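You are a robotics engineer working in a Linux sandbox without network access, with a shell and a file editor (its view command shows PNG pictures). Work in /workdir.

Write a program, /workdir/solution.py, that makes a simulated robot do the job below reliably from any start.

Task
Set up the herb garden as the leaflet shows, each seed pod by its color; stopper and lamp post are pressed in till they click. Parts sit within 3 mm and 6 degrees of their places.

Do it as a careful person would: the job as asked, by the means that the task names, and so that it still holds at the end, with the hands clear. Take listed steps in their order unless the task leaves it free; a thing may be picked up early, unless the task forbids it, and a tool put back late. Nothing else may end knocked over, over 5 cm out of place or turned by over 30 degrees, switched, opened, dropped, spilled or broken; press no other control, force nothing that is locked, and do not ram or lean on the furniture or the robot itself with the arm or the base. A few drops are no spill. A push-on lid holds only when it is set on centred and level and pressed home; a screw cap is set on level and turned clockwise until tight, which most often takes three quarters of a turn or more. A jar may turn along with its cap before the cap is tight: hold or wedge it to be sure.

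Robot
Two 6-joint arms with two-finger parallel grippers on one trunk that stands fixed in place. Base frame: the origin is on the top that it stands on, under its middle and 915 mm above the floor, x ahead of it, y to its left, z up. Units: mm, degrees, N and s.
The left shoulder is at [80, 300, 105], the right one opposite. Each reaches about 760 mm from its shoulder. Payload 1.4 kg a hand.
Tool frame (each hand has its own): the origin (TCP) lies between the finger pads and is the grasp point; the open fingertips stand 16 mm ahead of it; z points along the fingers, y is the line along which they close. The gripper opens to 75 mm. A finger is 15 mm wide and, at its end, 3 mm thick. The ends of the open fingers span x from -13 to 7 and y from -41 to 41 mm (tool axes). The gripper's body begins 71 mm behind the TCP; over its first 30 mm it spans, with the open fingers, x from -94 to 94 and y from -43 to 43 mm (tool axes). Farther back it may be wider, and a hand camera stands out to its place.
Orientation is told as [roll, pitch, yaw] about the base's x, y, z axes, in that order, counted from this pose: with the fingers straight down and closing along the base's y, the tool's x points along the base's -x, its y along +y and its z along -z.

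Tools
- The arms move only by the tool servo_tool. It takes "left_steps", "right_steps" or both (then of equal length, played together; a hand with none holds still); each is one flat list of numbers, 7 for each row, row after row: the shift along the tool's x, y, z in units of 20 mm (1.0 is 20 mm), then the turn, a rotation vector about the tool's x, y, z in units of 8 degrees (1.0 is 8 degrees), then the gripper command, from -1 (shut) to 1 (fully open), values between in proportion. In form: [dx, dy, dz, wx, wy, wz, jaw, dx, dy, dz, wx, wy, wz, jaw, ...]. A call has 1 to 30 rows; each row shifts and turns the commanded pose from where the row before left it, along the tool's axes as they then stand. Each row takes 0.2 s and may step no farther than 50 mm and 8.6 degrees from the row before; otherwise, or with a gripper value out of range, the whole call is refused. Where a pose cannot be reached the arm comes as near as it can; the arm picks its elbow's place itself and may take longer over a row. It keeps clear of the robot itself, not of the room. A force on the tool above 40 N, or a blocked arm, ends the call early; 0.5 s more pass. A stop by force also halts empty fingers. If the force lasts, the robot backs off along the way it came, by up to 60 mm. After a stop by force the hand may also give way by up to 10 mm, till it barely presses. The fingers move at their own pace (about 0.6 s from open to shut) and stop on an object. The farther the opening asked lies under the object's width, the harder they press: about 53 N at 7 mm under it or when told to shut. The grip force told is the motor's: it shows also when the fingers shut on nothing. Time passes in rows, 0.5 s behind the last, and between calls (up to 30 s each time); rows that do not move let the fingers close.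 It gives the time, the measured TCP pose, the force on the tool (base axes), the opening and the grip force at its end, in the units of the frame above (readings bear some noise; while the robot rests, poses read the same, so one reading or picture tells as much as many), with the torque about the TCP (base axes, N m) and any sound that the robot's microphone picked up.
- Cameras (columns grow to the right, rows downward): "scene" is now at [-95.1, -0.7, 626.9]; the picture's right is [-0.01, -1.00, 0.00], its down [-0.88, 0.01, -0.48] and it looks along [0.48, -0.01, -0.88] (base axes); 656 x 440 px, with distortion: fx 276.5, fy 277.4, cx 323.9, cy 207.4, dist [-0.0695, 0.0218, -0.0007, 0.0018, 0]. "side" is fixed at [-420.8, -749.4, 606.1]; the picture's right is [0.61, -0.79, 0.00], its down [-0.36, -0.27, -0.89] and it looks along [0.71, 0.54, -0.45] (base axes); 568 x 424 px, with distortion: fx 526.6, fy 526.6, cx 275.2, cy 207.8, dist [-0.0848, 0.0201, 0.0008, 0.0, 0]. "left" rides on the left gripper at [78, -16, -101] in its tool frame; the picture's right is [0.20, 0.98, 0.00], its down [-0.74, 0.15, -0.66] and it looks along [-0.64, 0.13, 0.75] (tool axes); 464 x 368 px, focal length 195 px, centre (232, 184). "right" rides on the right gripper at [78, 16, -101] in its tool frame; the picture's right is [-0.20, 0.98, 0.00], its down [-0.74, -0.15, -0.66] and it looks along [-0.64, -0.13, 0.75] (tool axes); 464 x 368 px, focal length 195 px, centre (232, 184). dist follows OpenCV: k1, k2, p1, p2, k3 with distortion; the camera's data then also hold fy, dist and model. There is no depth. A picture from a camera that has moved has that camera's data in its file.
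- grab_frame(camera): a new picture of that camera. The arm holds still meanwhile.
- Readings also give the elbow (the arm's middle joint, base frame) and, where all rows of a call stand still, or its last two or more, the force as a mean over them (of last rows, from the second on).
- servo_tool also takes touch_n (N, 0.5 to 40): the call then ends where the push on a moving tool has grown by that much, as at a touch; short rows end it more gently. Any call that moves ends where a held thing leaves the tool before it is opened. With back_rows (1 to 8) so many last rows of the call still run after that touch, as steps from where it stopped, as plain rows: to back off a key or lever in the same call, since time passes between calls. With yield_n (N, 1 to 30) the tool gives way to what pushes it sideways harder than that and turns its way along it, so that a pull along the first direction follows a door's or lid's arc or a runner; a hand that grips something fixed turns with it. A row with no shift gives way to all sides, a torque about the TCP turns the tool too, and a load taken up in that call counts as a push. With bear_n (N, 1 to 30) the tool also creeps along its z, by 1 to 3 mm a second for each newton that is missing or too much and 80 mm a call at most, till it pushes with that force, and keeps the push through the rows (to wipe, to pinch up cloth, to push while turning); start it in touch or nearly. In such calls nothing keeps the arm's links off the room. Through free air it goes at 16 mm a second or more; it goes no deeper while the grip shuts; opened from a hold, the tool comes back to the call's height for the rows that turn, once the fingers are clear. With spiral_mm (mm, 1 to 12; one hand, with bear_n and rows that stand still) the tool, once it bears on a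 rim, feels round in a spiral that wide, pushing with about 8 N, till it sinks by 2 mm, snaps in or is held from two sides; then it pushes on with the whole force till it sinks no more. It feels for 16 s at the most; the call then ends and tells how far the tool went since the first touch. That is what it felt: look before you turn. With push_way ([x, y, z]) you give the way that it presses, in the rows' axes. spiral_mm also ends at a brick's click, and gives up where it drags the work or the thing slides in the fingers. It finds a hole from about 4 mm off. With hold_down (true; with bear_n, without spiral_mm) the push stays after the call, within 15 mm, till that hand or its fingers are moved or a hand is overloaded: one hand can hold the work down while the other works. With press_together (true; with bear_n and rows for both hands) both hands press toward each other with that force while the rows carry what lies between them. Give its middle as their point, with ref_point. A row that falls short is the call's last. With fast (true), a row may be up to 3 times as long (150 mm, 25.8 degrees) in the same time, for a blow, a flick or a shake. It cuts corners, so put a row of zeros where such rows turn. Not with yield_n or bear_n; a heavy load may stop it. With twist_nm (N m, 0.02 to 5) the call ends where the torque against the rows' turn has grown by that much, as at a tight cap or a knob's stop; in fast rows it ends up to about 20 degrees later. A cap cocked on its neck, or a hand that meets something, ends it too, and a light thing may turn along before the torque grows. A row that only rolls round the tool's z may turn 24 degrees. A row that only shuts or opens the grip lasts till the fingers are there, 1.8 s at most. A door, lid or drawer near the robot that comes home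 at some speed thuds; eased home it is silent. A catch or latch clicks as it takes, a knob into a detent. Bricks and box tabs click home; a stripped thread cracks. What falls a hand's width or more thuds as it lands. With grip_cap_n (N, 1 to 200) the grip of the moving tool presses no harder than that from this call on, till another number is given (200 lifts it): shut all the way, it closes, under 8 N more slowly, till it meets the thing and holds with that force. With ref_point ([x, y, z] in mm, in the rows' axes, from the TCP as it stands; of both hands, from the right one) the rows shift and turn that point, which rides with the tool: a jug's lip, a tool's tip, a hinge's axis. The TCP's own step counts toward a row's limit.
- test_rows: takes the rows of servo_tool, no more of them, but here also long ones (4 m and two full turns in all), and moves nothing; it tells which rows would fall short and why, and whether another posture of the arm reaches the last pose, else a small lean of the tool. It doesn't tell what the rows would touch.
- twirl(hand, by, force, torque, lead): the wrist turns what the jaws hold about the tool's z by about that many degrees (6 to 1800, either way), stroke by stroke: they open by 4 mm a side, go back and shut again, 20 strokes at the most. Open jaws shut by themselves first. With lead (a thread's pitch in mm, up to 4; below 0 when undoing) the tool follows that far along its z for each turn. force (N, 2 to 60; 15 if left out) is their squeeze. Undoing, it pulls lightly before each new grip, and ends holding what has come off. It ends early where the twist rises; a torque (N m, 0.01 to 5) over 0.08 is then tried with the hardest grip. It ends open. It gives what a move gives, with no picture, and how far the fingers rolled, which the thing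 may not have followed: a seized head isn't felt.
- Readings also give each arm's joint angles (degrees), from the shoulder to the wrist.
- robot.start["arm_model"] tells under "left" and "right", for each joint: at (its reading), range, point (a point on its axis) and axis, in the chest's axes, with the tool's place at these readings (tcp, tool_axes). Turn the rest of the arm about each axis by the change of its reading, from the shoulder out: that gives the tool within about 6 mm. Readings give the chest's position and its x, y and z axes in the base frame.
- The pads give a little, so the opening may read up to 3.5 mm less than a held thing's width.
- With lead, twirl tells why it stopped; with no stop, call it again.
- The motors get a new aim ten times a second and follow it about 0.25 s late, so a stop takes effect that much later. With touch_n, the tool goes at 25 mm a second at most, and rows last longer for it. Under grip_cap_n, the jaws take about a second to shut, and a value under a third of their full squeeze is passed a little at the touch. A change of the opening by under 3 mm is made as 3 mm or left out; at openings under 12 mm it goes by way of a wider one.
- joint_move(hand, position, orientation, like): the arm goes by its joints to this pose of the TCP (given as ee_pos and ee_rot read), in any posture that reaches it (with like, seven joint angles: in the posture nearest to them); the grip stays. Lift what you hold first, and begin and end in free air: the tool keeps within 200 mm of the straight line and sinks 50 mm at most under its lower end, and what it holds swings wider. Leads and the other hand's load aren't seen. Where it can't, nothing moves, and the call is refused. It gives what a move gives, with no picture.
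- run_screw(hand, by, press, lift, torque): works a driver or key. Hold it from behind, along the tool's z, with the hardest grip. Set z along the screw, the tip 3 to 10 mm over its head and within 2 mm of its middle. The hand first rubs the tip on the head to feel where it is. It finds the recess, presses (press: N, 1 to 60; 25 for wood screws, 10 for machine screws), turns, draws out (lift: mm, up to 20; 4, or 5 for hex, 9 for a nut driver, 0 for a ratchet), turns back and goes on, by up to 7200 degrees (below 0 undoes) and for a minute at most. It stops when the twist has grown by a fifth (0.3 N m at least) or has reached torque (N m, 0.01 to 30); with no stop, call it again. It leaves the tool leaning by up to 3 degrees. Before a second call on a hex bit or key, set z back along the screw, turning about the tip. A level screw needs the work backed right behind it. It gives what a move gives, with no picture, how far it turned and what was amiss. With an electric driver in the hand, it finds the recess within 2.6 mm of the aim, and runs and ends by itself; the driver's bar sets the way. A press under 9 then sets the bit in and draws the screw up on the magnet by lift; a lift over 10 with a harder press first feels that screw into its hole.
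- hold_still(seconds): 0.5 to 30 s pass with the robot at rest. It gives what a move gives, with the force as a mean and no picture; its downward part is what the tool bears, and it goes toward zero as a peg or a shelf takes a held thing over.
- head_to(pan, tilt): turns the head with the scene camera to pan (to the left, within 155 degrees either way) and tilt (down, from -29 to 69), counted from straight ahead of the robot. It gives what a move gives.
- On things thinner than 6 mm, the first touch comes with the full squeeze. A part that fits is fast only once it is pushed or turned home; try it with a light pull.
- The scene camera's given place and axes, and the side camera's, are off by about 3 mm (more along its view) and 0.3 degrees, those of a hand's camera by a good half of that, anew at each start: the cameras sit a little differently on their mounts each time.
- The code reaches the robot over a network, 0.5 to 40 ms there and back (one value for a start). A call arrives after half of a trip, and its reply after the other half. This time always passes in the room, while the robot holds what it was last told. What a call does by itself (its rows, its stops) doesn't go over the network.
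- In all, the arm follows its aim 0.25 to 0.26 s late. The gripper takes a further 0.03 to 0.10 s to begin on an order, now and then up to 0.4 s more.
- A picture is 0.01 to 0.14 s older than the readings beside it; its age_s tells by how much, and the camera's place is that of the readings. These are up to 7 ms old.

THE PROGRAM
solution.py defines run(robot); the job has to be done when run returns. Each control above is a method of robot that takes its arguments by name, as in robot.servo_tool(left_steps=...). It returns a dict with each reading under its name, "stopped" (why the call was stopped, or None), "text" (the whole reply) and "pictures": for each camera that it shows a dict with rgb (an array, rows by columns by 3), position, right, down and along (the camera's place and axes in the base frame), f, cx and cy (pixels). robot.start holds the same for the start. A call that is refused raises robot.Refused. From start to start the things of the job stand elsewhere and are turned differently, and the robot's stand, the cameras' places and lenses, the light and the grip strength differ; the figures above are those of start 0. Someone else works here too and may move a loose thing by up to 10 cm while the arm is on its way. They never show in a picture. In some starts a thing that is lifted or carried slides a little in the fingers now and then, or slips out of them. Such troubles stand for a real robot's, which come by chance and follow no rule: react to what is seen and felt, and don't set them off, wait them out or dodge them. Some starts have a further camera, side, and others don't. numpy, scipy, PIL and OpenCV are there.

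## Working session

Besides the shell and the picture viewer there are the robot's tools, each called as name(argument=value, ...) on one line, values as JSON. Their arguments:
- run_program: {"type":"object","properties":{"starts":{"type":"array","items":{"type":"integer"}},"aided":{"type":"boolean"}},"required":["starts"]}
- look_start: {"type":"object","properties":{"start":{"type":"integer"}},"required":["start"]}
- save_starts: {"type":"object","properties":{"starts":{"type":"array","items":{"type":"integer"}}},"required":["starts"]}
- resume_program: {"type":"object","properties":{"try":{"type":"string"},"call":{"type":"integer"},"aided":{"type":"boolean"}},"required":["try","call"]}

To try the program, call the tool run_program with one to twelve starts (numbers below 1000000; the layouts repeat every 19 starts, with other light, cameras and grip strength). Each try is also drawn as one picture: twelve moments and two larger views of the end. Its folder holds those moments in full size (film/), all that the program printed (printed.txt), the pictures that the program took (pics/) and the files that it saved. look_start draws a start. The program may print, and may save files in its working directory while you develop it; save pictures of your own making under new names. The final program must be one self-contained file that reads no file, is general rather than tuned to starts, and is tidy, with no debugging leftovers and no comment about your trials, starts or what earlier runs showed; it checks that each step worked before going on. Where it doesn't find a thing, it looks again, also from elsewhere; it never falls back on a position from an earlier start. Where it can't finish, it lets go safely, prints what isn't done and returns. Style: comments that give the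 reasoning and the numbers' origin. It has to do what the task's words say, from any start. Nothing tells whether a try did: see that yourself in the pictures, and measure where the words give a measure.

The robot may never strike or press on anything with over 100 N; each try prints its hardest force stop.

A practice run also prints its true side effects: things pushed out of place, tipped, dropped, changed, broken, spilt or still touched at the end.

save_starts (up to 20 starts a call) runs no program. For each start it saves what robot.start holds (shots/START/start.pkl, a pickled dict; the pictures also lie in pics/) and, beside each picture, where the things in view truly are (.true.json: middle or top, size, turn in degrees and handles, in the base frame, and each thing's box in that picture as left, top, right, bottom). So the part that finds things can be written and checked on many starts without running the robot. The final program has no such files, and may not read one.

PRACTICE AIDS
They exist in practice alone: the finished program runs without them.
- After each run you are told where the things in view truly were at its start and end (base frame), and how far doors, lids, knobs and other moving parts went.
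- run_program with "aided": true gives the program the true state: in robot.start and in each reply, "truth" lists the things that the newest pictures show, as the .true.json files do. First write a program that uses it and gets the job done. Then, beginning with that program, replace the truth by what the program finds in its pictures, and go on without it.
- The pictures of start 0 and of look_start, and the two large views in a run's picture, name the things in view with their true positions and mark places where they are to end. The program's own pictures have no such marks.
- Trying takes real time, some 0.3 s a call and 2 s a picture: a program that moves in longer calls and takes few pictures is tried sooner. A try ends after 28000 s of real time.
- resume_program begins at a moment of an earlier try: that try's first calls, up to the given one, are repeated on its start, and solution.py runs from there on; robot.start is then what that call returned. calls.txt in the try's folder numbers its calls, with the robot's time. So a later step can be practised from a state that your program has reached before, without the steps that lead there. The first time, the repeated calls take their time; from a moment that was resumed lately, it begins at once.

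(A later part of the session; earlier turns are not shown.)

```bash
cd /workdir; ls; wc -l src/*; cat build.py; cat src/g_job.py
```

```text
build.py
dev
pics
runs
sheet.py
shots
solution.py
src
src_030
src_034
src_037
start0
v
  104 src/a_geometry.py
  178 src/b_shapes.py
  158 src/c_view.py
  413 src/d_world.py
  187 src/e_arm.py
  218 src/f_gardener.py
  503 src/g_job.py
 1761 total
#!/usr/bin/env python
# build.py [final] [stop=N] [resume=RUN:CALL]
import sys,glob,re
opt=dict(a.split('=') if '=' in a else (a,1) for a in sys.argv[1:])
s=''.join(open(f).read() for f in sorted(glob.glob('/workdir/src/[a-z]_*.py')))
if 'final' in opt:
    s=''.join(l for l in s.splitlines(True) if not re.match(r'\s*(note|checkpoint|self\.show)\(',l))
else:
    res=None
    if 'resume' in opt:
        r,c=opt['resume'].split(':');res=glob.glob('/workdir/runs/%s*'%r)[0]+'/state_%s.pkl'%c
    s+=open('/workdir/dev/hook.py').read()+'STOP=%s\nRESUME=%r\n'%(opt.get('stop'),res)
    if 'exp' in opt: s+=open('/workdir/dev/%s.py'%opt['exp']).read()
open('/workdir/solution.py','w').write(s);compile(s,'solution.py','exec');print(len(s.splitlines()),'lines')


# ------------------------------------------------------------------- the job

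class Step(NamedTuple):
    """How one part is put in."""
    part: str
    side: str              # the hand on whose side it is laid out
    base: str              # the thing that takes it
    seat: tuple            # where its foot comes to rest in that thing
    entry: float           # how far above the seat it meets the rim
    hold: tuple            # where it is gripped: x, y, the fingertips' height, the top
    width: float           # between the fingers
    leans: tuple           # of the hand: the least, the best and the most
    squeeze: float
    tilt: tuple = (0, 0)   # about its x and y, to dip a corner into the rim
    slide: tuple = (0, 0, 0, 0)  # that corner's way to the walls: from, height, push outward and down
    gap: float = 6         # between a finger and the part, before and after the grip
    play: float = 0        # how much farther back it may be gripped
    press: float = 0       # the most that it is pressed home with
    twist: float = 0       # how far it is twisted to free a jam
    click: bool = False
    watched: bool = False  # the holding hand cannot see the fit, so the other one comes to look


BACK_FIRST = 'purple', 'blue', 'green', 'red', 'yellow'
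STEPS = [
    Step('pump', 'left', 'tank', (CRADLE_X, 0, TANK_FLOOR), 6.3, (-2, 0, 16, 33.6), 39.5, (10, 22, 40), 40, (-3, -3.5), (3, 0, -1, 2)),
    Step('deck', 'left', 'tank', (0, 0, 66.7), 9.3, (9, 0, 7, 23), 11, (3, 15, 33), 50, (2, 3.2), (-3, 4, 1.3, 0), play=24),
    Step('dipstick', 'left', 'deck', (*DIPSTICK_HOLE, DECK_TOP - 50), 50, (0, 0, 54, 66), 16, (3, 15, 30), 50, watched=True),
    Step('stopper', 'left', 'deck', (*STOPPER_HOLE, DECK_TOP - 6.3), 6.3, (0, 0, 14, 23), 16, (0, 11, 15), 50, press=42, click=True),
    *(Step(colour + ' pod', 'right', 'deck', (*POD_HOLES[colour], DECK_TOP - POD_RING), POD_RING,
           (0, 0, 36, POD_TOP), 38, (6, 18, 36), 25) for colour in BACK_FIRST),
    *(Step('dome', 'right', colour + ' pod', (0, 0, POD_FLOOR), POD_TOP - POD_FLOOR, (0, 0, 11, 20), 30, (6, 18, 36), 25)
      for colour in BACK_FIRST),
    Step('post', 'left', 'tank', (SOCKET_X, 0, 35), 40.5, (0, 0, 112, 140), 24, (18, 30, 48), 50, (-5, -9), (3, 0, -1, 2), 14,
         press=42, twist=3, click=True, watched=True),
    Step('hood', 'right', 'post', (-SLEEVE_X, 0, POST_TOP - 27), 27, (48, 0, 14, 26.3), 30, (30, 42, 60), 50, (-4, -8), (-3, 0, .8, 1.5), 14,
         press=6, twist=3, watched=True)]
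TURN = Step('tank', 'left', 'tank', (0, 0, 0), 0, (0, 110.6, 54, TANK_TOP), 9, (6, 18, 36), 50, gap=12)


class Errand:
    """Takes one part to its seat."""

    def __init__(self, gardener, step):
        self.gardener, self.step, self.side, self.world = gardener, step, step.side, gardener.world
        self.arm, self.base = gardener.arms[step.side], self.world[step.base]
        parts = [thing for thing in self.world.things if thing.name == step.part]
        self.part = max(parts, key=lambda thing: (thing.parent is self.base, thing.parent is None, thing.located, thing.place[1]))
        self.nose = flat(SLEEVE_X if step.part == 'hood' else 0)  # the middle of the end that goes in
        self.clear = max(block.top for block in self.part.blocks) - step.hold[2] + 15  # lifts the fingers off it
        self.opening = step.width + 2 * step.gap
        self.eyes = [self.side]
        self.grip, self.spin, self.twist, self.dither = None, 0, 0, np.zeros(2)

    @property
    def hand(self):
        return self.gardener.hand(self.side)

    @property
    def seat(self):
        return self.base.pose @ flat(*self.step.seat)

    @property
    def offset(self):
        """The part's pose against its seat, taken at its nose."""
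        self.world.follow_arms()
        seat = self.seat @ flat(yaw=yaw_of(inv(self.seat) @ self.part.pose) * self.part.round)
        return six(inv(seat @ self.nose) @ self.part.pose @ self.nose)

    def glide(self, *goals, step, push=None):
        return self.gardener.glide(self.side, goals, step, push)

    def look(self, *things):
        """Looks with the hand and any other eye. Returns whether one confirms these things."""
        confirmed, slack = False, self.part.slack
        for eye in self.eyes:
            confirmed |= self.gardener.look(eye).confirms(*things)
            self.part.slack = None  # the next eye sees the same moment
        self.part.slack = slack
        return confirmed

    def grip_at(self, lean, back):
        """The hand's pose in the part's frame, with the middle of what the pads cover on the hold."""
        x, y, tip, top = self.step.hold
        sine, cosine = np.sin(np.radians(lean)), np.cos(np.radians(lean))
        pad = -1, 0, (8 * sine + 16 * cosine - (top - tip) / 2) / cosine
        return hand_pose((x + back, y, (tip + top) / 2), 0, lean) @ inv(frame(pad))

    def plan(self):
        """Chooses the grip, and the turn at the seat, that suit the arm at both ends of the way."""
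        step, part, gardener = self.step, self.part, self.gardener
        turns = np.arange(-90, 91, 15) if part.round else [0]
        least, best, most = step.leans
        holds = np.array(list(itertools.product(np.linspace(least, most, 11), np.arange(0, step.play + 1, 8))))
        grips = np.array([[flat(yaw=turn) @ self.grip_at(lean, back) for turn in turns] for lean, back in holds])
        points = gardener.body(self.side, self.opening)[::2]
        costs = []
        for pose, above, apart in ((part.pose, raised(part.pose, 30), [part]),
                                   (self.seat, self.lined_up(min(step.entry, 40) + 10, 0, 0), [part, self.base] if step.base != 'tank' else [part])):
            strain = gardener.strain(self.side, np.array([pose @ grips, above @ grips])).max(0)
            costs.append(strain + (7 - gardener.clearance(pose @ grips, points, apart)).clip(0) ** 2 / 2)
        # The fingers' broad bases stand out forward, toward whatever stands behind the trays.
        reach = at(part.pose @ grips, points)
        costs[0] += ((reach[..., 0] - BACK).clip(0) * (reach[..., 2] < 200)).max(-1) / 4 + abs(holds - (best, 0)).sum(1)[:, None] / 5
        costs = costs[0][:, :, None] + costs[1][:, None]
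        if 'pod' in part.name:  # it is not turned, so that its label reads from the front
            costs += 1e3 * (1 - np.eye(len(turns)))
        hold, start, end = np.unravel_index(costs.argmin(), costs.shape)
        self.grip, self.spin = grips[hold, start], turns[end] - turns[start]
        note('   plan cost %.1f lean %d back %d turn %d spin %d' % (costs.min(), 180 - tilt_of(self.grip), holds[hold, 1], turns[start], self.spin))

    def approach(self):
        """Goes over the part, and follows it if it has been moved."""
        part, gardener = self.part, self.gardener
        near = part.place if part.place.any() else self.world['mat' if self.side == 'left' else 'board'].place
        sightings = gardener.sightings(self.side, part, near)
        while True:
            if part.located:
                loose = part.parent is None
                part.slack = (spreads(6, .1, 0, 0 if part.round else 5), np.eye(4)) if loose else None
                self.plan()
                self.arm.set_jaw(self.opening + 12)
                gardener.travel(self.side, raised(part.pose @ self.grip, min(self.clear + 30, 100)))
                self.world.loosen(part, spreads(1.5, .1, 0, 0 if part.round else 1) * loose)
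                seated = part.parent is self.base  # if it does not show there, the fingers will tell
                if self.look(part) or seated:
                    self.arm.set_jaw(self.opening)
                    self.glide(raised(part.pose @ self.grip, min(self.clear - 7, 30)), step=5)
                    if self.look(part) or seated:
                        return
                    self.glide(raised(self.hand, self.clear + 15), step=8)
            next(sightings)

    def grasp(self):
        part, world, arm, step = self.part, self.world, self.arm, self.step
        self.approach()
        for _ in range(4):
            if length((self.hand - part.pose @ self.grip)[:3, 3]) > 2:
                self.glide(part.pose @ self.grip, step=3)
        arm.grip(0, grip_cap_n=step.squeeze)
        note('   width', arm.width)
        if abs(arm.width - step.width + 1) > 4:
            if part.parent is self.base:
                world.attach(part, None)
                part.located = False
            raise Trouble('the fingers missed it')
        # The closing fingers centre the part and square it up.
        world.loosen(part, np.array([.4, 2, .1, .3, .3, 0 if part.round else 2]), inv(part.pose) @ flat(*part.place, yaw_of(self.hand)))
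        grip = flat(yaw=(yaw_of(inv(part.pose) @ self.hand) - yaw_of(self.grip)) * part.round) @ self.grip
        world.constrain(part, world.hands[self.side], grip, np.eye(4), np.array([1e3, .3, 1e3, .4, 1e3, .4]))
        part.slack = None
        self.look()

    def lift(self):
        part, world, arm = self.part, self.world, self.arm
        arm.holding = arm.width
        if part.parent is not self.base:
            part.home = part.pose
        world.attach(part, world.hands[self.side])
        # Between flat pads a thing can slide two ways and pivot.
        part.slack = np.array([4, .2, 4, .3, 6, .3]), inv(part.local)
        note('   in hand', six(inv(part.local) @ inv(self.grip)))
        self.glide(raised(self.hand, 40), step=4)
        world.loosen(part, spreads(.15, .15, .2, .1))
        self.look()

    def let_go(self):
        self.arm.grip(self.opening)
        self.glide(raised(self.hand, self.clear), step=4)

    def lined_up(self, height, outward, tilt):
        """The part's pose over its seat, shifted and tipped away from the shoulder."""
        away = np.array([1, -SIGN[self.side]])
        aside = frame((*outward * away + self.dither, height), (*tilt * np.array(self.step.tilt) * (-away[1], away[0]), self.twist))
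        return self.seat @ self.nose @ aside @ inv(self.nose)

    def over(self, height, outward=0, tilt=0):
        """The hand's pose that lines the part up."""
        return self.lined_up(height, outward, tilt) @ flat(yaw=self.spin) @ inv(self.part.local)

    def carry(self, watched):
        """Takes the part over its seat, and follows the tank if that has been moved."""
        gardener, step, tank, other = self.gardener, self.step, self.world['tank'], OTHER[self.side]
        sightings = gardener.sightings(self.side, tank, tank.place)
        while True:
            hover = self.over(max(step.entry + 25, TANK_TOP + 20 - self.seat[2, 3]), step.slide[0], 1)
            if watched:
                hulls = [hull for pose in (hover, self.over(0)) for hull in
                         self.world.robot_hulls(self.side, self.world.joints_for(self.side, pose)[0])]
                gardener.watch(other, raised(self.seat @ self.nose, step.entry)[:3, 3], 160, 0, hulls)
                self.eyes = [other, self.side]
            gardener.travel(self.side, hover)
            self.world.loosen(tank, spreads(1, 0, 0, .3))
            if watched:
                self.world.loosen(self.part, np.array([1.5, 0, 1.5, 0, 1, 0]), inv(self.part.local))
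            if self.look(*self.world.riders(tank)):
                self.show('hover')
                return
            gardener.face(tank.place)  # a large part may hide the tank from the hand that holds it
            if gardener.look('scene').confirms(*self.world.riders(tank)):
                self.show('hover by scene')
                return
            next(sightings)

    def force(self, outward, down):
        """The wind-up that pushes the part's nose toward the far corner of its seat, and down."""
        way = self.seat[:3, :3] @ (outward, -SIGN[self.side] * outward, -down)
        return self.arm.wind_up((self.part.local @ self.nose)[:3, 3], way)

    def touched(self):
        """Admits that a touch may have shifted the tank, and the part in the pads."""
        self.world.loosen(self.world['tank'], spreads(1, 0, 0, .4))
        self.world.loosen(self.part, np.array([.2, 0, .2, .3, 1.5, .3]), inv(self.part.local))

    def close_in(self):
        """Comes down toward the rim in short moves, till friction leaves the part on its line."""
        short, level = self.step.slide[:2]
        funnel = any(self.step.tilt)
        for height in np.array([7, 5.5, 4, 4]) + self.step.entry + level + 2 * funnel:
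            self.glide(self.over(height, short, 1), step=1.5)
            goal = self.lined_up(height, short, 1)
            if length((self.part.pose @ self.nose - goal @ self.nose)[:2, 3]) < (1.5 if funnel else .9):
                return

    def enter(self):
        """Lowers the part into its rim. Returns whether it went in."""
        over, entry, (short, level, outward, down) = self.over, self.step.entry, self.step.slide
        depth = min(entry, 14) if any(self.step.tilt) else 6
        self.glide(over(entry + level + 12, short, 1), step=3)
        self.look()
        self.show('seen')
        self.close_in()
        if any(self.step.tilt):
            self.glide(over(entry + level, short, 1), step=1.5, push=0)
            self.show('touch')
            self.glide(over(entry + level - .5, short, 1), step=.2, push=self.force(0, down))
            self.show('down')
            self.glide(over(entry + level - 1, 0, 1), step=.6, push=self.force(outward, down))
            self.show('slid')
            if length(self.offset[:2]) > 10:
                return False
            # It sinks as it is righted, so that the corner cannot jump out again.
            self.glide(over(max(min(self.offset[2], entry) - 7, 0)), step=1, push=self.force(outward / 2, down))
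            self.show('righted')
            if length(self.offset[:2]) > 12:
                return False
        self.glide(over(entry - depth), step=1.5, push=0)
        if self.step.twist and self.offset[2] > entry - depth / 2:
            self.wiggle()
        self.touched()
        self.show('sunk')
        if depth < 14:
            self.look()
        self.show('IN' if self.offset[2] < entry - depth / 2 else 'BLOCKED')
        if self.offset[2] > entry - depth / 2:
            return False
        self.world.constrain(self.part, self.base, self.nose, inv(self.base.pose) @ self.seat @ self.nose, spreads(1.5, 1e3, 1e3, 1e3))
        return True

    def wiggle(self):
        """Twists a jammed part either way under a light push, and keeps the twist at which it sinks."""
        height = self.offset[2]
        for self.twist in self.twist + self.step.twist * np.array([1, -1, 0]):
            self.glide(self.over(height - 2), step=1, push=self.force(0, 4))
            self.show('wiggled')
            if self.offset[2] < height - 4:
                return

    def lower(self):
        """Lowers the part a little at a time, so that a jam is met gently and can be rocked free."""
        while self.offset[2] > .5:
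            goal = max(self.offset[2] - 10, -2)
            self.glide(self.over(goal), step=2, push=0)
            self.show('down')
            if self.offset[2] > goal + 5 and self.step.twist and goal > 0:
                self.wiggle()
            if self.offset[2] > goal + 5:
                self.glide(*(self.over(goal + 2, 0, tilt) for tilt in (-.4, .4, 0)), step=1, push=0)
                self.show('rocked')
            if goal < 0 or self.offset[2] > goal + 6:
                break

    def press(self):
        """Presses the part along its axis, harder each time, till it clicks."""
        force = 1
        while force < self.step.press and not self.arm.clicked and length(self.offset[:2]) < 16 and self.offset[2] > -14:
            force += 5
            if not self.glide(self.hand, step=1, push=self.force(0, force)):
                return  # a stop takes the load off
            self.show('pressed')
        # The load shifts the readings by millimetres. Eased off at once, the arm would drag the tank that far.
        for force in (*np.arange(force - 6, 2, -6), 0):
            self.glide(self.hand, step=1, push=self.force(0, force))
        self.show('eased')

    def insert(self, misses):
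        """Takes the part to its seat. Returns whether it has come home."""
        # After a few misses the other hand comes to look, and then the aim is varied.
        self.twist, self.dither = 0, self.world.random.normal(size=2) * .9 * (misses > 2)
        self.carry(self.step.watched or misses > 1)
        self.arm.clicked = False
        if not self.enter():
            return False
        self.lower()
        if self.step.press:
            self.press()
        if self.step.click:
            return self.arm.clicked
        self.look()
        self.show('seated')
        return self.offset[2] < max(4.5, min(self.step.entry / 2, 6))

    def back_out(self):
        self.glide(raised(self.hand, max(self.step.entry + 14 - self.offset[2], 0)), step=3, push=0)
        self.touched()

    def settle(self):
        """Notes that the part sits in its seat, with the play that it has there."""
        play = spreads(.5, .3, .3, 0 if self.part.round or self.step.click else .4)
        self.world.put(self.part, self.base, flat(*self.step.seat), play)
        self.part.slack = None

    def watch(self, side, distance):
        """Brings a hand's camera to bear on the seated part."""
        self.gardener.watch(side, at(self.seat, self.step.hold[2] * UP), distance, 45)

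    def sits(self):
        """Whether the part shows in its seat, from where the hand is or else from elsewhere."""
        part = self.part
        for distance in (0, 130, 180):
            if distance:
                self.watch(self.side, distance)
            self.world.loosen(part, spreads(1, 1.5, 1, 0 if part.round else 1))
            part.slack = spreads(3, 3, 7, 0 if part.round else 3), np.eye(4)
            seen, offset = self.look(part), self.offset
            self.show('released' if seen else 'UNSEEN')
            # Within its rim a part has a millimetre of play, so its height and tilt tell the most.
            if seen and offset[2] < min(self.step.entry / 4, 4) and length(offset[:2]) < 6 and length(offset[3:]) < 6:
                self.settle()
                return True
        return False

    def release(self):
        """Lets go and checks the part. A click needs no check."""
        self.world.attach(self.part, self.base)
        if self.step.click:
            self.settle()
        self.let_go()
        if not self.step.click and not self.sits():
            raise Trouble('it does not sit right')

    def run(self):
        self.gardener.make_room(self.side)
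        self.grasp()
        self.lift()
        # A part from a stand is as hard to put back as to put in, so it gets more tries in one grip.
        standing = self.part.name in STANDS
        for misses in range(12 if standing else 5):
            if self.insert(misses):
                self.release()
                self.gardener.done.add(self.step)
                return
            self.back_out()
            slid = six(self.part.local @ self.grip)
            if not standing and length(slid[:3]) > 7:
                raise Trouble('it has slid in the fingers')
        raise Trouble('it does not go in')

    def abandon(self):
        """Frees the hand. What it still holds is set down where it came from."""
        part, world = self.part, self.world
        if self.arm.holding:
            self.gardener.travel(self.side, raised(part.home, 35) @ inv(part.local))
            self.look()
            self.glide(part.home @ inv(part.local), step=2)
        if part.parent is world.hands[self.side]:
            world.put(part, None, flat(*part.place[:2], TRAY_TOP, yaw_of(part.pose)), spreads(3, .3, .1, 0 if part.round else 3))
            part.located = bool(self.arm.holding)
        part.slack = None
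        self.let_go()


class Dropping(Errand):
    """Drops a dome in from just over its rim. Set down there in the fingers, it makes the light pod rattle and spin."""

    # The ways in which a dome comes to rest over its seat, as measured in close-up pictures:
    # upright within its play, or leaning any way round with one side on the rim.
    UPRIGHT = [flat(x, y, -.7) for x in (-.8, 0, .8) for y in (-.8, 0, .8)]
    RESTS = UPRIGHT + [flat(yaw=way) @ frame((-back, 0, height), (0, tilt, 0)) @ flat(yaw=-way)
                       for tilt, back, height in ((19, 3.8, 2.8), (23, 4.7, 3.2), (46, 1, 5.9))
                       for way in range(0, 360, 20)]

    @property
    def hangs(self):
        """Whether the dome would fall in. The rim's chamfer catches it from 3 mm off; half of that is kept in hand."""
        return length(self.offset[:2]) < 1.4 and self.offset[2] < self.step.entry + 3

    def lift(self):
        leaning = self.part.parent is self.base
        super().lift()
        if leaning:  # its tilt in the fingers is hard to see, so it is set down and gripped anew
            raise Trouble('it has to be stood upright first')

    def insert(self, misses):
        self.carry(False)
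        self.glide(self.over(self.step.entry + 10), step=3)
        self.look()
        self.show('seen')
        for height in (6, 4, 2.5, *[1.5] * 9):
            self.glide(self.over(self.step.entry + height), step=1.5)
            if self.hangs:
                self.look()
                self.show('hangs')
                if self.hangs:
                    return True
        self.show('BLOCKED')
        return False

    def sits(self):
        """Tries all rests on the pictures. A lean toward a camera hardly shows, so in doubt the hands take turns."""
        gardener, part, sums = self.gardener, self.part, 0
        for side, distance in ((self.side, 0), (OTHER[self.side], 130), (self.side, 130), (OTHER[self.side], 180)):
            self.settle()
            if distance:
                gardener.make_room(side)
                self.watch(side, distance)
            part.located = False  # so that it does not sway the fit of its pod
            view = gardener.look(side)
            sums += self.world.rate(view, part, self.seat @ self.RESTS)
            scores = sums[:, 0] / sums[:, 1].clip(20)
            upright, leaning = scores[:len(self.UPRIGHT)].max(), scores[len(self.UPRIGHT):].max()
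            note('   poll %s upright %.2f leaning %.2f tilt %.0f' % (side, upright, leaning, tilt_of(self.RESTS[scores.argmax()])))
            self.show('polled')
            if abs(upright - leaning) > .08 and scores.max() > .45 and (upright > leaning or distance):
                break
        self.settle()
        part.local = part.local @ self.RESTS[scores.argmax()]
        return upright > max(leaning, CLEAR)


class Turning(Errand):
    """Turns the empty tank on the counter by its left wall, so that both wrists can work high above it."""

    def best_turn(self):
        """The least turn that brings post and hood within easy reach; 30 degrees would be too much."""
        turns = np.arange(-26, 27, 2)
        costs = abs(turns) / 10
        for side, hand in (('left', hand_pose((SOCKET_X, 0, 235), 0, 33)), ('right', hand_pose((26, 0, 275), 0, 45))):
            costs += self.gardener.strain(side, np.array([self.part.pose @ flat(yaw=turn) @ hand for turn in turns]))
        note('   turn %.0f by %d cost %.1f from %.1f' % (yaw_of(self.part.pose), turns[costs.argmin()], costs.min(), costs[13]))
        return turns[costs.argmin()]

    def run(self):
        if abs(self.best_turn()) < 3:
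            return
        self.gardener.make_room(self.side)
        self.grasp()
        tank, grip = self.part.pose, inv(self.part.pose) @ self.hand
        self.glide(*(tank @ flat(yaw=turn) @ grip for turn in np.linspace(0, self.best_turn(), 6)[1:]), step=3)
        turned = flat(*tank[:2, 3], 0, yaw_of(self.hand @ inv(grip)))
        self.world.put(self.part, None, turned, spreads(4, .1, .1, 3))
        self.let_go()
        if not self.look(self.part):
            next(self.gardener.sightings(self.side, self.part, tank[:3, 3]))
        self.show('turned')


def persist(errand):
    """Makes errands and runs them till one works."""
    attempt = None
    for _ in range(7):
        try:
            if attempt:
                attempt.abandon()
            attempt = errand()
            return attempt.run()
        except Trouble as trouble:
            print('Trouble with the %s: %s' % (attempt.step.part, trouble))
            note('!! TROUBLE', trouble)
    attempt.abandon()
    raise Trouble('seven attempts failed')


def work(gardener):
    for step in STEPS[len(gardener.done):]:
        checkpoint(gardener)
        note('==', step.part, step.base)
        if step.part == 'deck':  # the last chance to take the tank by its wall
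            persist(functools.partial(Turning, gardener, TURN))
        persist(functools.partial(Dropping if step.part == 'dome' else Errand, gardener, step))


def run(robot):
    gardener = Gardener(robot)
    try:
        gardener.survey()
        work(gardener)
    except (Trouble, robot.Refused) as trouble:
        print('Stopped, as %s. Not done: %s.' % (trouble, ', '.join(step.part for step in STEPS if step not in gardener.done)))
    for side in SIGN:
        gardener.park(side)
```

```bash
cd /workdir; cat src/a_geometry.py src/b_shapes.py src/c_view.py
```

```text
"""Sets up the herb garden: pump, deck, dipstick, stopper, pods, domes, post, hood.

The arms' readings are millimetres and degrees off, and the fits are about a
millimetre, so the cameras do the measuring. Every thing is a few simple blocks
whose outlines are fitted to the edges in the pictures. One Kalman filter keeps
the poses of all things, hands and cameras, so that a held part is known relative
to its seat. Each part is then looked at, gripped, lined up over its seat, lowered
by feel, let go and looked at again.

Units are mm, degrees and N. Poses are 4 x 4 matrices. A thing's own frame has its
origin in the middle of its foot, x toward its back, y to its left and z up.
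"""
import functools
import itertools
from typing import NamedTuple

import cv2
import numpy as np
from scipy.spatial import ConvexHull
from scipy.spatial.transform import Rotation

UP = np.array([0., 0., 1.])
HAND_DOWN = np.diag([-1., 1., -1., 1.])  # the tool's axes at roll = pitch = yaw = 0
SIGN, OTHER = {'left': 1, 'right': -1}, {'left': 'right', 'right': 'left'}
inv = np.linalg.inv


# ------------------------------------------------------------------ geometry

def length(v):
    return np.linalg.norm(v, axis=-1)


def unit(v):
    return v / np.maximum(length(v), 1e-9)[..., None]


def frame(place=(0, 0, 0), turn=(0, 0, 0)):
    """The pose at a place, turned by a rotation vector."""
    pose = np.eye(4)
    pose[:3, :3] = cv2.Rodrigues(np.radians(np.array(turn, float)))[0]
    pose[:3, 3] = place
    return pose


def flat(x=0, y=0, z=0, yaw=0):
    return frame((x, y, z), (0, 0, yaw))


def from_axes(place, axes):
    """The pose with these three axes, which may be rounded."""
    u, _, vt = np.linalg.svd(np.transpose(axes))
    pose = frame(place)
    pose[:3, :3] = u @ vt
    return pose


def six(pose):
    """Place and rotation vector of a pose, or of each of a stack of poses."""
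    turn = Rotation.from_matrix(pose[..., :3, :3]).as_rotvec(degrees=True)
    return np.concatenate([pose[..., :3, 3], turn], -1)


def nudge(step):
    """The inverse of six()."""
    return frame(step[:3], step[3:])


def at(pose, points):
    """Points of a frame, told in the frame that its pose is given in."""
    points = np.asarray(points, float)
    moved = points @ np.swapaxes(pose[..., :3, :3], -1, -2)
    return moved + (pose[..., None, :3, 3] if points.ndim > 1 else pose[..., :3, 3])


def skew(v):
    return np.array([[0, -v[2], v[1]], [v[2], 0, -v[0]], [-v[1], v[0], 0]])


def adjoint(pose):
    """Turns a small step of a frame into the same motion told in the outer frame."""
    turn = pose[:3, :3]
    return np.block([[turn, np.radians(skew(pose[:3, 3]) @ turn)], [0 * turn, turn]])


def yaw_of(pose):
    return np.degrees(np.arctan2(pose[1, 0], pose[0, 0]))


def tilt_of(pose):
    return np.degrees(np.arccos(np.clip(pose[2, 2], -1, 1)))


def wrap(angle, period=360):
    return (angle + period / 2) % period - period / 2


def raised(pose, height):
    return flat(z=height) @ pose


def hand_pose(place, yaw, lean):
    """A hand that heads along yaw, its fingers leaning forward from straight down."""
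    return flat(*place, yaw) @ frame(turn=(0, -lean, 0)) @ HAND_DOWN


# -------------------------------------------------------------------- shapes

class Block:
    """An upright block with rounded corners, or a hole of that shape.

    half: half its size along x and y. edges: which outlines show in pictures, of
    t(op), b(ottom) and s(ides); a capital adds those within the silhouette. taper: how
    much narrower its foot is. tone: its colour. shade: 1 if it is always lighter than
    what lies beside it, -1 if darker.
    """

    def __init__(self, half, heights, middle=(0, 0), radius=0, bevel=0, taper=0, edges='tbs',
                 hole=False, solid=True, tone=None, shade=0):
        self.half, self.middle = np.array(half, float), np.array([*middle, 0.])
        self.bottom, self.top = heights
        self.radius, self.bevel, self.taper, self.edges = radius, bevel, taper, edges
        self.hole, self.solid, self.tone, self.shade = hole, solid and not hole, tone, shade
        self.core = np.array([*self.half - radius, 0])
        self.slope = taper / (self.top - self.bottom)
        self.spacing = np.clip(self.half.sum() / 14, 2, 8)
        # Points and outward normals round the block: a side and a corner at a time.
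        points, normals = [], []
        for quarter, corner in enumerate(self.core * [(1, 1, 0), (-1, 1, 0), (-1, -1, 0), (1, -1, 0)]):
            out, along = flat(yaw=90 * quarter)[:3, :2].T
            for share in self.shares(2 * abs(self.core @ along)):
                points.append(corner + radius * out - along * share * 2 * abs(self.core @ along))
                normals.append(out)
            for share in self.shares(radius * np.pi / 2):
                normals.append(flat(yaw=90 * (quarter + share))[:3, 0])
                points.append(corner + radius * normals[-1])
        self.rim, self.normals = np.array(points) + self.middle, np.array(normals)
        # Bounding planes (normal, offset), to tell what the block hides.
        around = np.array([flat(yaw=yaw)[:3, 0] for yaw in np.arange(0, 360, 22.5 if radius > 4 else 90)])
        offsets = around @ self.middle + abs(around) @ self.core + radius - self.slope * self.top
        self.planes = np.vstack([np.c_[around - self.slope * UP, offsets],
                                 [*UP, self.top], [*-UP, -self.bottom]])

    def shares(self, span):
        count = int(span / self.spacing + .5)
        return (np.arange(count) + .5) / max(count, 1)

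    def outline(self, eye):
        """Points of the edges that face an eye: place, direction, outward normal, shade."""
        found = [(np.zeros((0, 3)),) * 3 + (np.zeros(0),)]
        side = unit(self.normals - self.slope * UP) * (-1 if self.hole else 1)
        along = np.cross(UP, self.normals)
        for key, height, cap, inset in (('t', self.top, UP, 0), ('b', self.bottom, -UP, self.taper)):
            if key in self.edges.lower():
                points = self.rim - inset * self.normals + height * UP
                sight = unit(eye - points)
                cap_shows, side_shows = sight @ cap > 0, (sight * side).sum(1) > 0
                crease = cap_shows & side_shows
                out = unit(np.cross(along, sight))
                out *= np.sign((out * (cap + side)).sum(1))[:, None]
                # A bevel draws the outline in from the sharp corner.
                points = points + self.bevel * (np.where(crease[:, None], unit(cap + side), out) - cap - side)
                keep = cap_shows | side_shows if key.upper() in self.edges else cap_shows != side_shows
                found.append((points[keep], along[keep], out[keep], np.where(crease, 0, self.shade)[keep]))
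        shares = self.shares(self.top - self.bottom)[:, None] if 's' in self.edges.lower() else []
        for hand in (1, -1) if len(shares) else ():
            # The upright line at which the line of sight grazes the block.
            head = self.middle + self.top * UP
            out = unit(np.cross(UP, eye - head)) * hand
            for _ in range(3):
                corner = head + np.sign(out) * self.core
                sight = (eye - corner) * [1, 1, 0]
                cosine = (self.radius + self.slope * (eye - corner)[2]) / max(length(sight), 1e-6)
                out = unit(cosine * unit(sight) + hand * np.sqrt(max(0, 1 - cosine ** 2)) * np.cross(UP, unit(sight)))
            if abs(cosine) < 1:
                down = (self.bottom - self.top) * UP - self.taper * out
                found.append((corner + self.radius * out + shares * down, unit(down) + 0 * shares,
                              out + 0 * shares, np.full(len(shares), self.shade)))
        beside = (eye - self.middle) * [1, 1, 0]
        if 'S' in self.edges and (abs(beside[:2]) > self.half + .2 * length(beside)).all():
            corner = self.middle + np.sign(beside) * (self.core + .7 * self.radius) + self.top * UP
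            found.append((corner + shares * (self.bottom - self.top) * UP, UP + 0 * shares,
                          unit(np.cross(UP, beside)) + 0 * shares, np.zeros(len(shares))))
        return [np.concatenate(column) for column in zip(*found)]

    def moved(self, shift):
        return Block(self.half, (self.bottom + shift[2], self.top + shift[2]), (self.middle + shift)[:2], self.radius,
                     self.bevel, self.taper, self.edges, self.hole, self.solid, self.tone, self.shade)

    def holds(self, other):
        return self.distance(other.middle + UP * (other.bottom + other.top) / 2) < 0

    def distance(self, points):
        """How far points lie outside the block (below zero: inside)."""
        past = abs(points - self.middle) - self.core
        aside = length(np.maximum(past[..., :2], 0)) + np.minimum(past[..., :2].max(-1), 0) - self.radius
        above = np.maximum(points[..., 2] - self.top, self.bottom - points[..., 2])
        return np.hypot(np.maximum(aside, 0), np.maximum(above, 0)) + np.minimum(np.maximum(aside, above), 0)


def disc(radius, heights, middle=(0, 0), **look):
    return Block((radius, radius), heights, middle, radius, **look)


def behind(planes, eye, points, depth):
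    """Which points an eye sees only through more than this depth of a convex body."""
    rays = points - eye
    rate = rays @ planes[:, :3].T
    cross = (planes[:, 3] - planes[:, :3] @ eye) / np.where(abs(rate) < 1e-9, 1e-9, rate)
    enter = np.where(rate < 0, cross, 0).max(1).clip(0)
    leave = np.where(rate >= 0, cross, 1).min(1).clip(max=1)
    return (leave - enter) * length(rays) > depth


# The kit's sizes were measured by fitting these outlines to close-up pictures from
# many sides. The leaflet gives the order of the steps and each pod's hole.
BACK = 440  # the leaflet and the kitchen's other things stand behind this x
TRAY_TOP = 9  # of the mat and the board that the parts are laid out on
TANK_FLOOR, TANK_TOP, CRADLE_X, SOCKET_X = 8, 76, 30, 82.3
DECK_TOP, POD_RING, POD_FLOOR, POD_TOP, POST_TOP = 5, 33.2, 40, 47, 190
SLEEVE_X = 104.8
POD_HOLES = {'green': (-30, 70), 'red': (-30, 0), 'yellow': (-30, -70),
             'purple': (26, 45), 'blue': (26, -45)}
STOPPER_HOLE, DIPSTICK_HOLE = (44, 88), (44, -88)
STANDS = {'dipstick': (78, 40), 'post': (78.2, 110.2)}  # sleeves on the mat that hold these upright

SHAPES = {
    'tank': [
        Block((69.5, 115), (0, TANK_TOP), radius=4, bevel=1, edges='ts', solid=False, tone='white'),
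        Block((66.6, 112.1), (TANK_FLOOR, TANK_TOP), bevel=1, edges='t', hole=True),
        Block((19.8, 24), (TANK_FLOOR, 13.2), (CRADLE_X, 0), edges='tb', solid=False, shade=-1),
        Block((16.7, 20.9), (TANK_FLOOR, 13.2), (CRADLE_X, 0), edges='tb', hole=True),
        Block((11.8, 17.1), (0, 75.4), (SOCKET_X, 0), edges='ts', solid=False),
        Block((7.5, 12.5), (20, 75.4), (SOCKET_X, 0), edges='T', hole=True, shade=1),
        *(Block((1.5, 115), (0, TANK_TOP), (x, 0), edges='') for x in (68, -68)),
        *(Block((69.5, 1.5), (0, TANK_TOP), (0, y), edges='') for y in (113.5, -113.5))],
    'mat': [
        Block((110, 140), (0, 8.3), radius=15, edges='tb', solid=False, tone='mat'),
        disc(10.9, (TRAY_TOP, 27.2), STANDS['dipstick']),
        Block((12.5, 17.4), (TRAY_TOP, 33.5), STANDS['post'])],
    'board': [Block((135, 150), (0, 7.2), radius=15, edges='tb', solid=False, tone='wood')],
    'pump': [
        Block((16.7, 19.7), (0, 33.6), radius=2.6, bevel=2.6, tone='black', shade=-1),
        disc(5, (33.6, 46), bevel=1.8, tone='blue')],
    'deck': [
        Block((65, 110), (0, DECK_TOP), edges='tb', tone='slate'),
        *(disc(15.3, (0, DECK_TOP), place, edges='Tb', hole=True, tone='slate') for place in POD_HOLES.values()),
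        disc(10.7, (0, DECK_TOP), STOPPER_HOLE, edges='tb', hole=True),
        disc(5.3, (0, DECK_TOP), DIPSTICK_HOLE, edges='tb', hole=True),
        Block((24.1, 4.4), (DECK_TOP, 23), (25.7, 0), radius=1.5, bevel=1.5, edges='ts')],
    'dipstick': [
        disc(8, (50, 66), bevel=1, tone='orange'),
        disc(4.3, (0, 50), bevel=1.5, edges='bs', tone='white')],
    'stopper': [
        disc(13, (6.3, 10), bevel=.3, edges='tb', tone='teal'),
        disc(7.9, (10, 23), bevel=1, edges='ts'),
        disc(8.9, (0, 6.3), bevel=1, edges='bs')],
    'post': [Block((7, 12), (0, POST_TOP), radius=1, bevel=1, edges='tbS')],
    'hood': [
        Block((37.6, 100), (0, 11), (37.6, 0), radius=20, bevel=1.6, edges='tb', tone='white'),
        Block((40.5, 15), (11, 26.3), (52.2, 0), radius=1.5, bevel=1.5, edges='ts'),
        Block((12, 17.3), (0, 34), (SLEEVE_X, 0))],
    'dome': [
        disc(15, (0, 28.3), bevel=10, edges='t', tone='glass'),
        disc(15, (0, 18), edges='bs', tone='glass')],
    **{colour + ' pod': [
        disc(19.1, (POD_RING, 46.6), bevel=.3, tone=colour),
        disc(15.4, (POD_FLOOR, 44.8), edges='T', hole=True),
        disc(14.1, (0, POD_RING), bevel=.5, taper=2, edges='bs', tone='black', shade=-1)]
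       for colour in POD_HOLES}}


def hand_hulls(opening, side):
    """Corners of the two fingers, the gripper's body and its camera, in the tool frame.

    The finger's wedge was measured in pictures of one hand taken by the other.
    """
    finger = np.array([(7, 0, 16), (-3, 0, 16), (7, 3, 16), (-3, 3, 16), (7, 0, -70), (7, 26, -62),
                       (7, 26, -70), (-98, 0, -47), (-98, 0, -65), (-98, 26, -55)]) + (0, opening / 2, 0)
    body = np.array(list(itertools.product((-98, 7), (-48, 48), (-62, -170))))
    camera = np.array(list(itertools.product((7, 100), (-25, 25), (-88, -125))))
    return [finger, finger * (1, -1, 1), body, camera + (0, -16 if side == 'left' else 16, 0)]


# ------------------------------------------------------------------ pictures

# Colours in View.image's channels, less the counter's colour, which takes out the
# exposure and the colour cast. They are medians over pictures under many lights.
TONES = {'white': (0, -.09, -.14), 'black': (-1.2, -.05, -.12), 'slate': (-.6, -.06, -.12),
         'steel': (-.2, -.02, -.1), 'glass': (-.2, -.02, -.1), 'mat': (-.3, -.19, -.03),
         'wood': (-.32, .22, .32), 'teal': (-.63, -.73, -.49), 'orange': (-.36, .35, .38),
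         'green': (-.76, -.5, .13), 'red': (-.95, .87, .36), 'yellow': (-.33, .12, .65),
         'purple': (-.74, .33, -.33), 'blue': (-.7, -.36, -.51)}


def blurred(image, sigma):
    return cv2.GaussianBlur(image, (0, 0), sigma)


class View:
    """A picture, prepared for finding edges and colours. Points are in the camera's frame."""

    def __init__(self, picture):
        self.told = from_axes(picture['position'], [picture['right'], picture['down'], picture['along']])
        self.focal = np.array([picture['f'], picture.get('fy', picture['f'])])
        self.centre = np.array([picture['cx'], picture['cy']]) - .5
        self.dist = picture.get('dist')
        self.rgb = picture['rgb']
        self.size = np.array(self.rgb.shape[1::-1])
        # Logarithms make an edge equally strong in sun and shade. The three channels
        # are lightness, red against green, and yellow against blue.
        logs = np.log(blurred(self.rgb.astype(np.float32), .6) + 25)
        self.image = logs @ np.array([[.3, 1, .4], [.5, -1, .4], [.2, 0, -.8]], np.float32)
        self.counter = None  # the counter's colour, once it has been read off
        self.maps = {}
        self.fits = {}  # for each fitted thing: how clearly its edges show, and how many points

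    def score(self, *things):
        """By how much things fit better than by chance, which favours short outlines."""
        fits = np.array([self.fits[thing] for thing in things if thing in self.fits]).reshape(-1, 2)
        count = max(fits[:, 1].sum(), 1)
        return fits.prod(1).sum() / count - .2 - .7 / np.sqrt(count)

    def confirms(self, *things):
        return self.score(*things) > 0

    def pixels(self, points):
        x, y = (points[..., i] / np.maximum(points[..., 2], 1) for i in (0, 1))
        if self.dist is not None:
            k1, k2, p1, p2, _ = self.dist
            r2 = np.minimum(x * x + y * y, 4)
            gain = 1 + k1 * r2 + k2 * r2 * r2
            x, y = (x * gain + 2 * p1 * x * y + p2 * (r2 + 2 * x * x),
                    y * gain + 2 * p2 * x * y + p1 * (r2 + 2 * y * y))
        return np.stack([x, y], -1) * self.focal + self.centre

    def shows(self, points):
        pixels = self.pixels(points)
        return ((pixels > 4) & (pixels < self.size - 5)).all(-1) & (points[..., 2] > 20)

    def lookup(self, pixels):
        """Row and column of the nearest pixels, to index a map with."""
        index = np.clip(pixels + .5, 0, self.size - 1).astype(int)
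        return index[..., 1], index[..., 0]

    def edge_map(self, blur):
        """How clearly an edge faces each of eight ways at each pixel; 0 on speckle."""
        if blur not in self.maps:
            image = blurred(self.image, blur / 2)
            dx, dy = (cv2.Sobel(image, -1, *way) * max(1, blur / 2) / 8 for way in ((1, 0), (0, 1)))
            rise = np.array([length(dx * np.cos(a) + dy * np.sin(a)) for a in np.arange(8) * np.pi / 8], np.float32)
            rise -= np.roll(rise, 4, 0)
            self.maps[blur] = np.array([blurred(layer / (abs(layer) + .04), blur * .7) for layer in rise])
        return self.maps[blur]

    def tone_map(self, tone):
        """How well each pixel has a colour, from 0 to 1. Strong colours vary more."""
        if tone not in self.maps:
            mean = np.array(TONES[tone])
            spread = np.array([.35, 0, 0]) + np.array([0, 1, 1]) * (.07 + .25 * length(mean[1:]))
            self.maps[tone] = np.exp(-length((self.image - self.counter - mean) / spread) ** 2 / 2)
        return self.maps[tone]

    def edginess(self, outline, pixels, blur):
        """How clearly an edge runs along an outline at each of these pixels."""
        way = np.round(np.arctan2(outline.normals[:, 1], outline.normals[:, 0]) * 8 / np.pi).astype(int) % 8
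        return self.edge_map(blur)[(way, *self.lookup(pixels))]

    def likeness(self, outline, pixels, blur):
        """How much the picture looks like an outline at these pixels, in edges and colour."""
        score = self.edginess(outline, pixels, blur)
        for tone in set(outline.tones) - {''}:
            own = outline.tones == tone
            step = (1 + blur) * outline.normals[own]
            inside, outside = (self.tone_map(tone)[self.lookup(pixels[..., own, :] + way * step)] for way in (-1, 1))
            score[..., own] = score[..., own] * (.4 + .6 * inside) + .5 * (inside - outside) + .3 * (inside - .5)
        return score

    def crossings(self, outline, reach):
        """Offsets and strengths of the edges that cross the normals of an outline."""
        offsets = np.arange(-reach - 1, reach + 1.01, .5)
        normals, profile = outline.normals[:, None], 0
        for aside in (-1.2, 0, 1.2):
            grid = outline.pixels[:, None] + offsets[:, None] * normals + aside * normals[..., ::-1] * (1, -1)
            profile += cv2.remap(self.image, grid.astype(np.float32), None, cv2.INTER_CUBIC,
                                 borderMode=cv2.BORDER_REPLICATE) / 3
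        change = profile[:, 2:] - profile[:, :-2]
        rise = length(change) * (change[..., 0] * outline.shades[:, None] <= 0)
        before, here, after = rise[:, :-2], rise[:, 1:-1], rise[:, 2:]
        peak = (here > before) & (here >= after) & (here > .015)
        # A parabola through three samples places the peak between them.
        places = offsets[2:-2] + (before - after) / 4 / np.where(peak, before - 2 * here + after, -1)
        return places, np.where(peak, here / (here + .05), 0)


class Outline:
    """The edges of a shape that a camera can see, at a pose in the camera's frame."""

    def __init__(self, view, blocks, pose, screens=()):
        eye = inv(pose)[:3, 3]
        columns = []
        for block in blocks:
            points, along, out, shades = block.outline(eye)
            keep = np.ones(len(points), bool)
            for other in blocks:
                if other.solid and other is not block and not (block.hole and other.holds(block)):
                    keep &= ~behind(other.planes, eye, points, 1.5 + 2 * other.bevel)
            extra = np.full(len(points), block.spacing), np.full(len(points), block.tone or '', 'U8')
            columns.append([column[keep] for column in (points, along, out, shades, *extra)])
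        self.view = view
        self.points, self.along, self.out, self.shades, self.spacings, self.tones = map(np.concatenate, zip(*columns))
        self.place(pose)
        self.whole = self.weights.sum()
        if screens:
            self.keep(in_sight(view, screens, at(pose, self.points)))
            self.place(pose)

    def keep(self, chosen):
        for name in ('points', 'along', 'out', 'shades', 'spacings', 'tones'):
            setattr(self, name, getattr(self, name)[chosen])

    def place(self, pose):
        """Projects the points, and notes how their pixels move with a step of the pose."""
        seen = at(pose, self.points)
        self.pixels = self.view.pixels(seen)
        shift = np.stack([(self.view.pixels(seen + .1 * axis) - self.pixels) / .1 for axis in pose[:3, :3].T], -1)
        self.motion = np.concatenate([shift, np.radians(np.cross(self.points[:, None], shift))], -1)
        along, out = ((shift @ way[..., None])[..., 0] for way in (self.along, self.out))
        across = unit(along)[:, ::-1] * (1, -1)
        self.normals = across * np.sign((across * out).sum(1))[:, None]
        # Points less than 3 pixels apart tell much the same, so they share one weight.
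        self.weights = np.minimum(length(along) * self.spacings / 3, 1)


def in_sight(view, screens, points):
    """Which points are in the picture and not hidden. A screen is (planes, depth)."""
    clear = view.shows(points)
    for planes, depth in screens:
        clear[clear] = ~behind(planes, np.zeros(3), points[clear], depth)
    return clear
```

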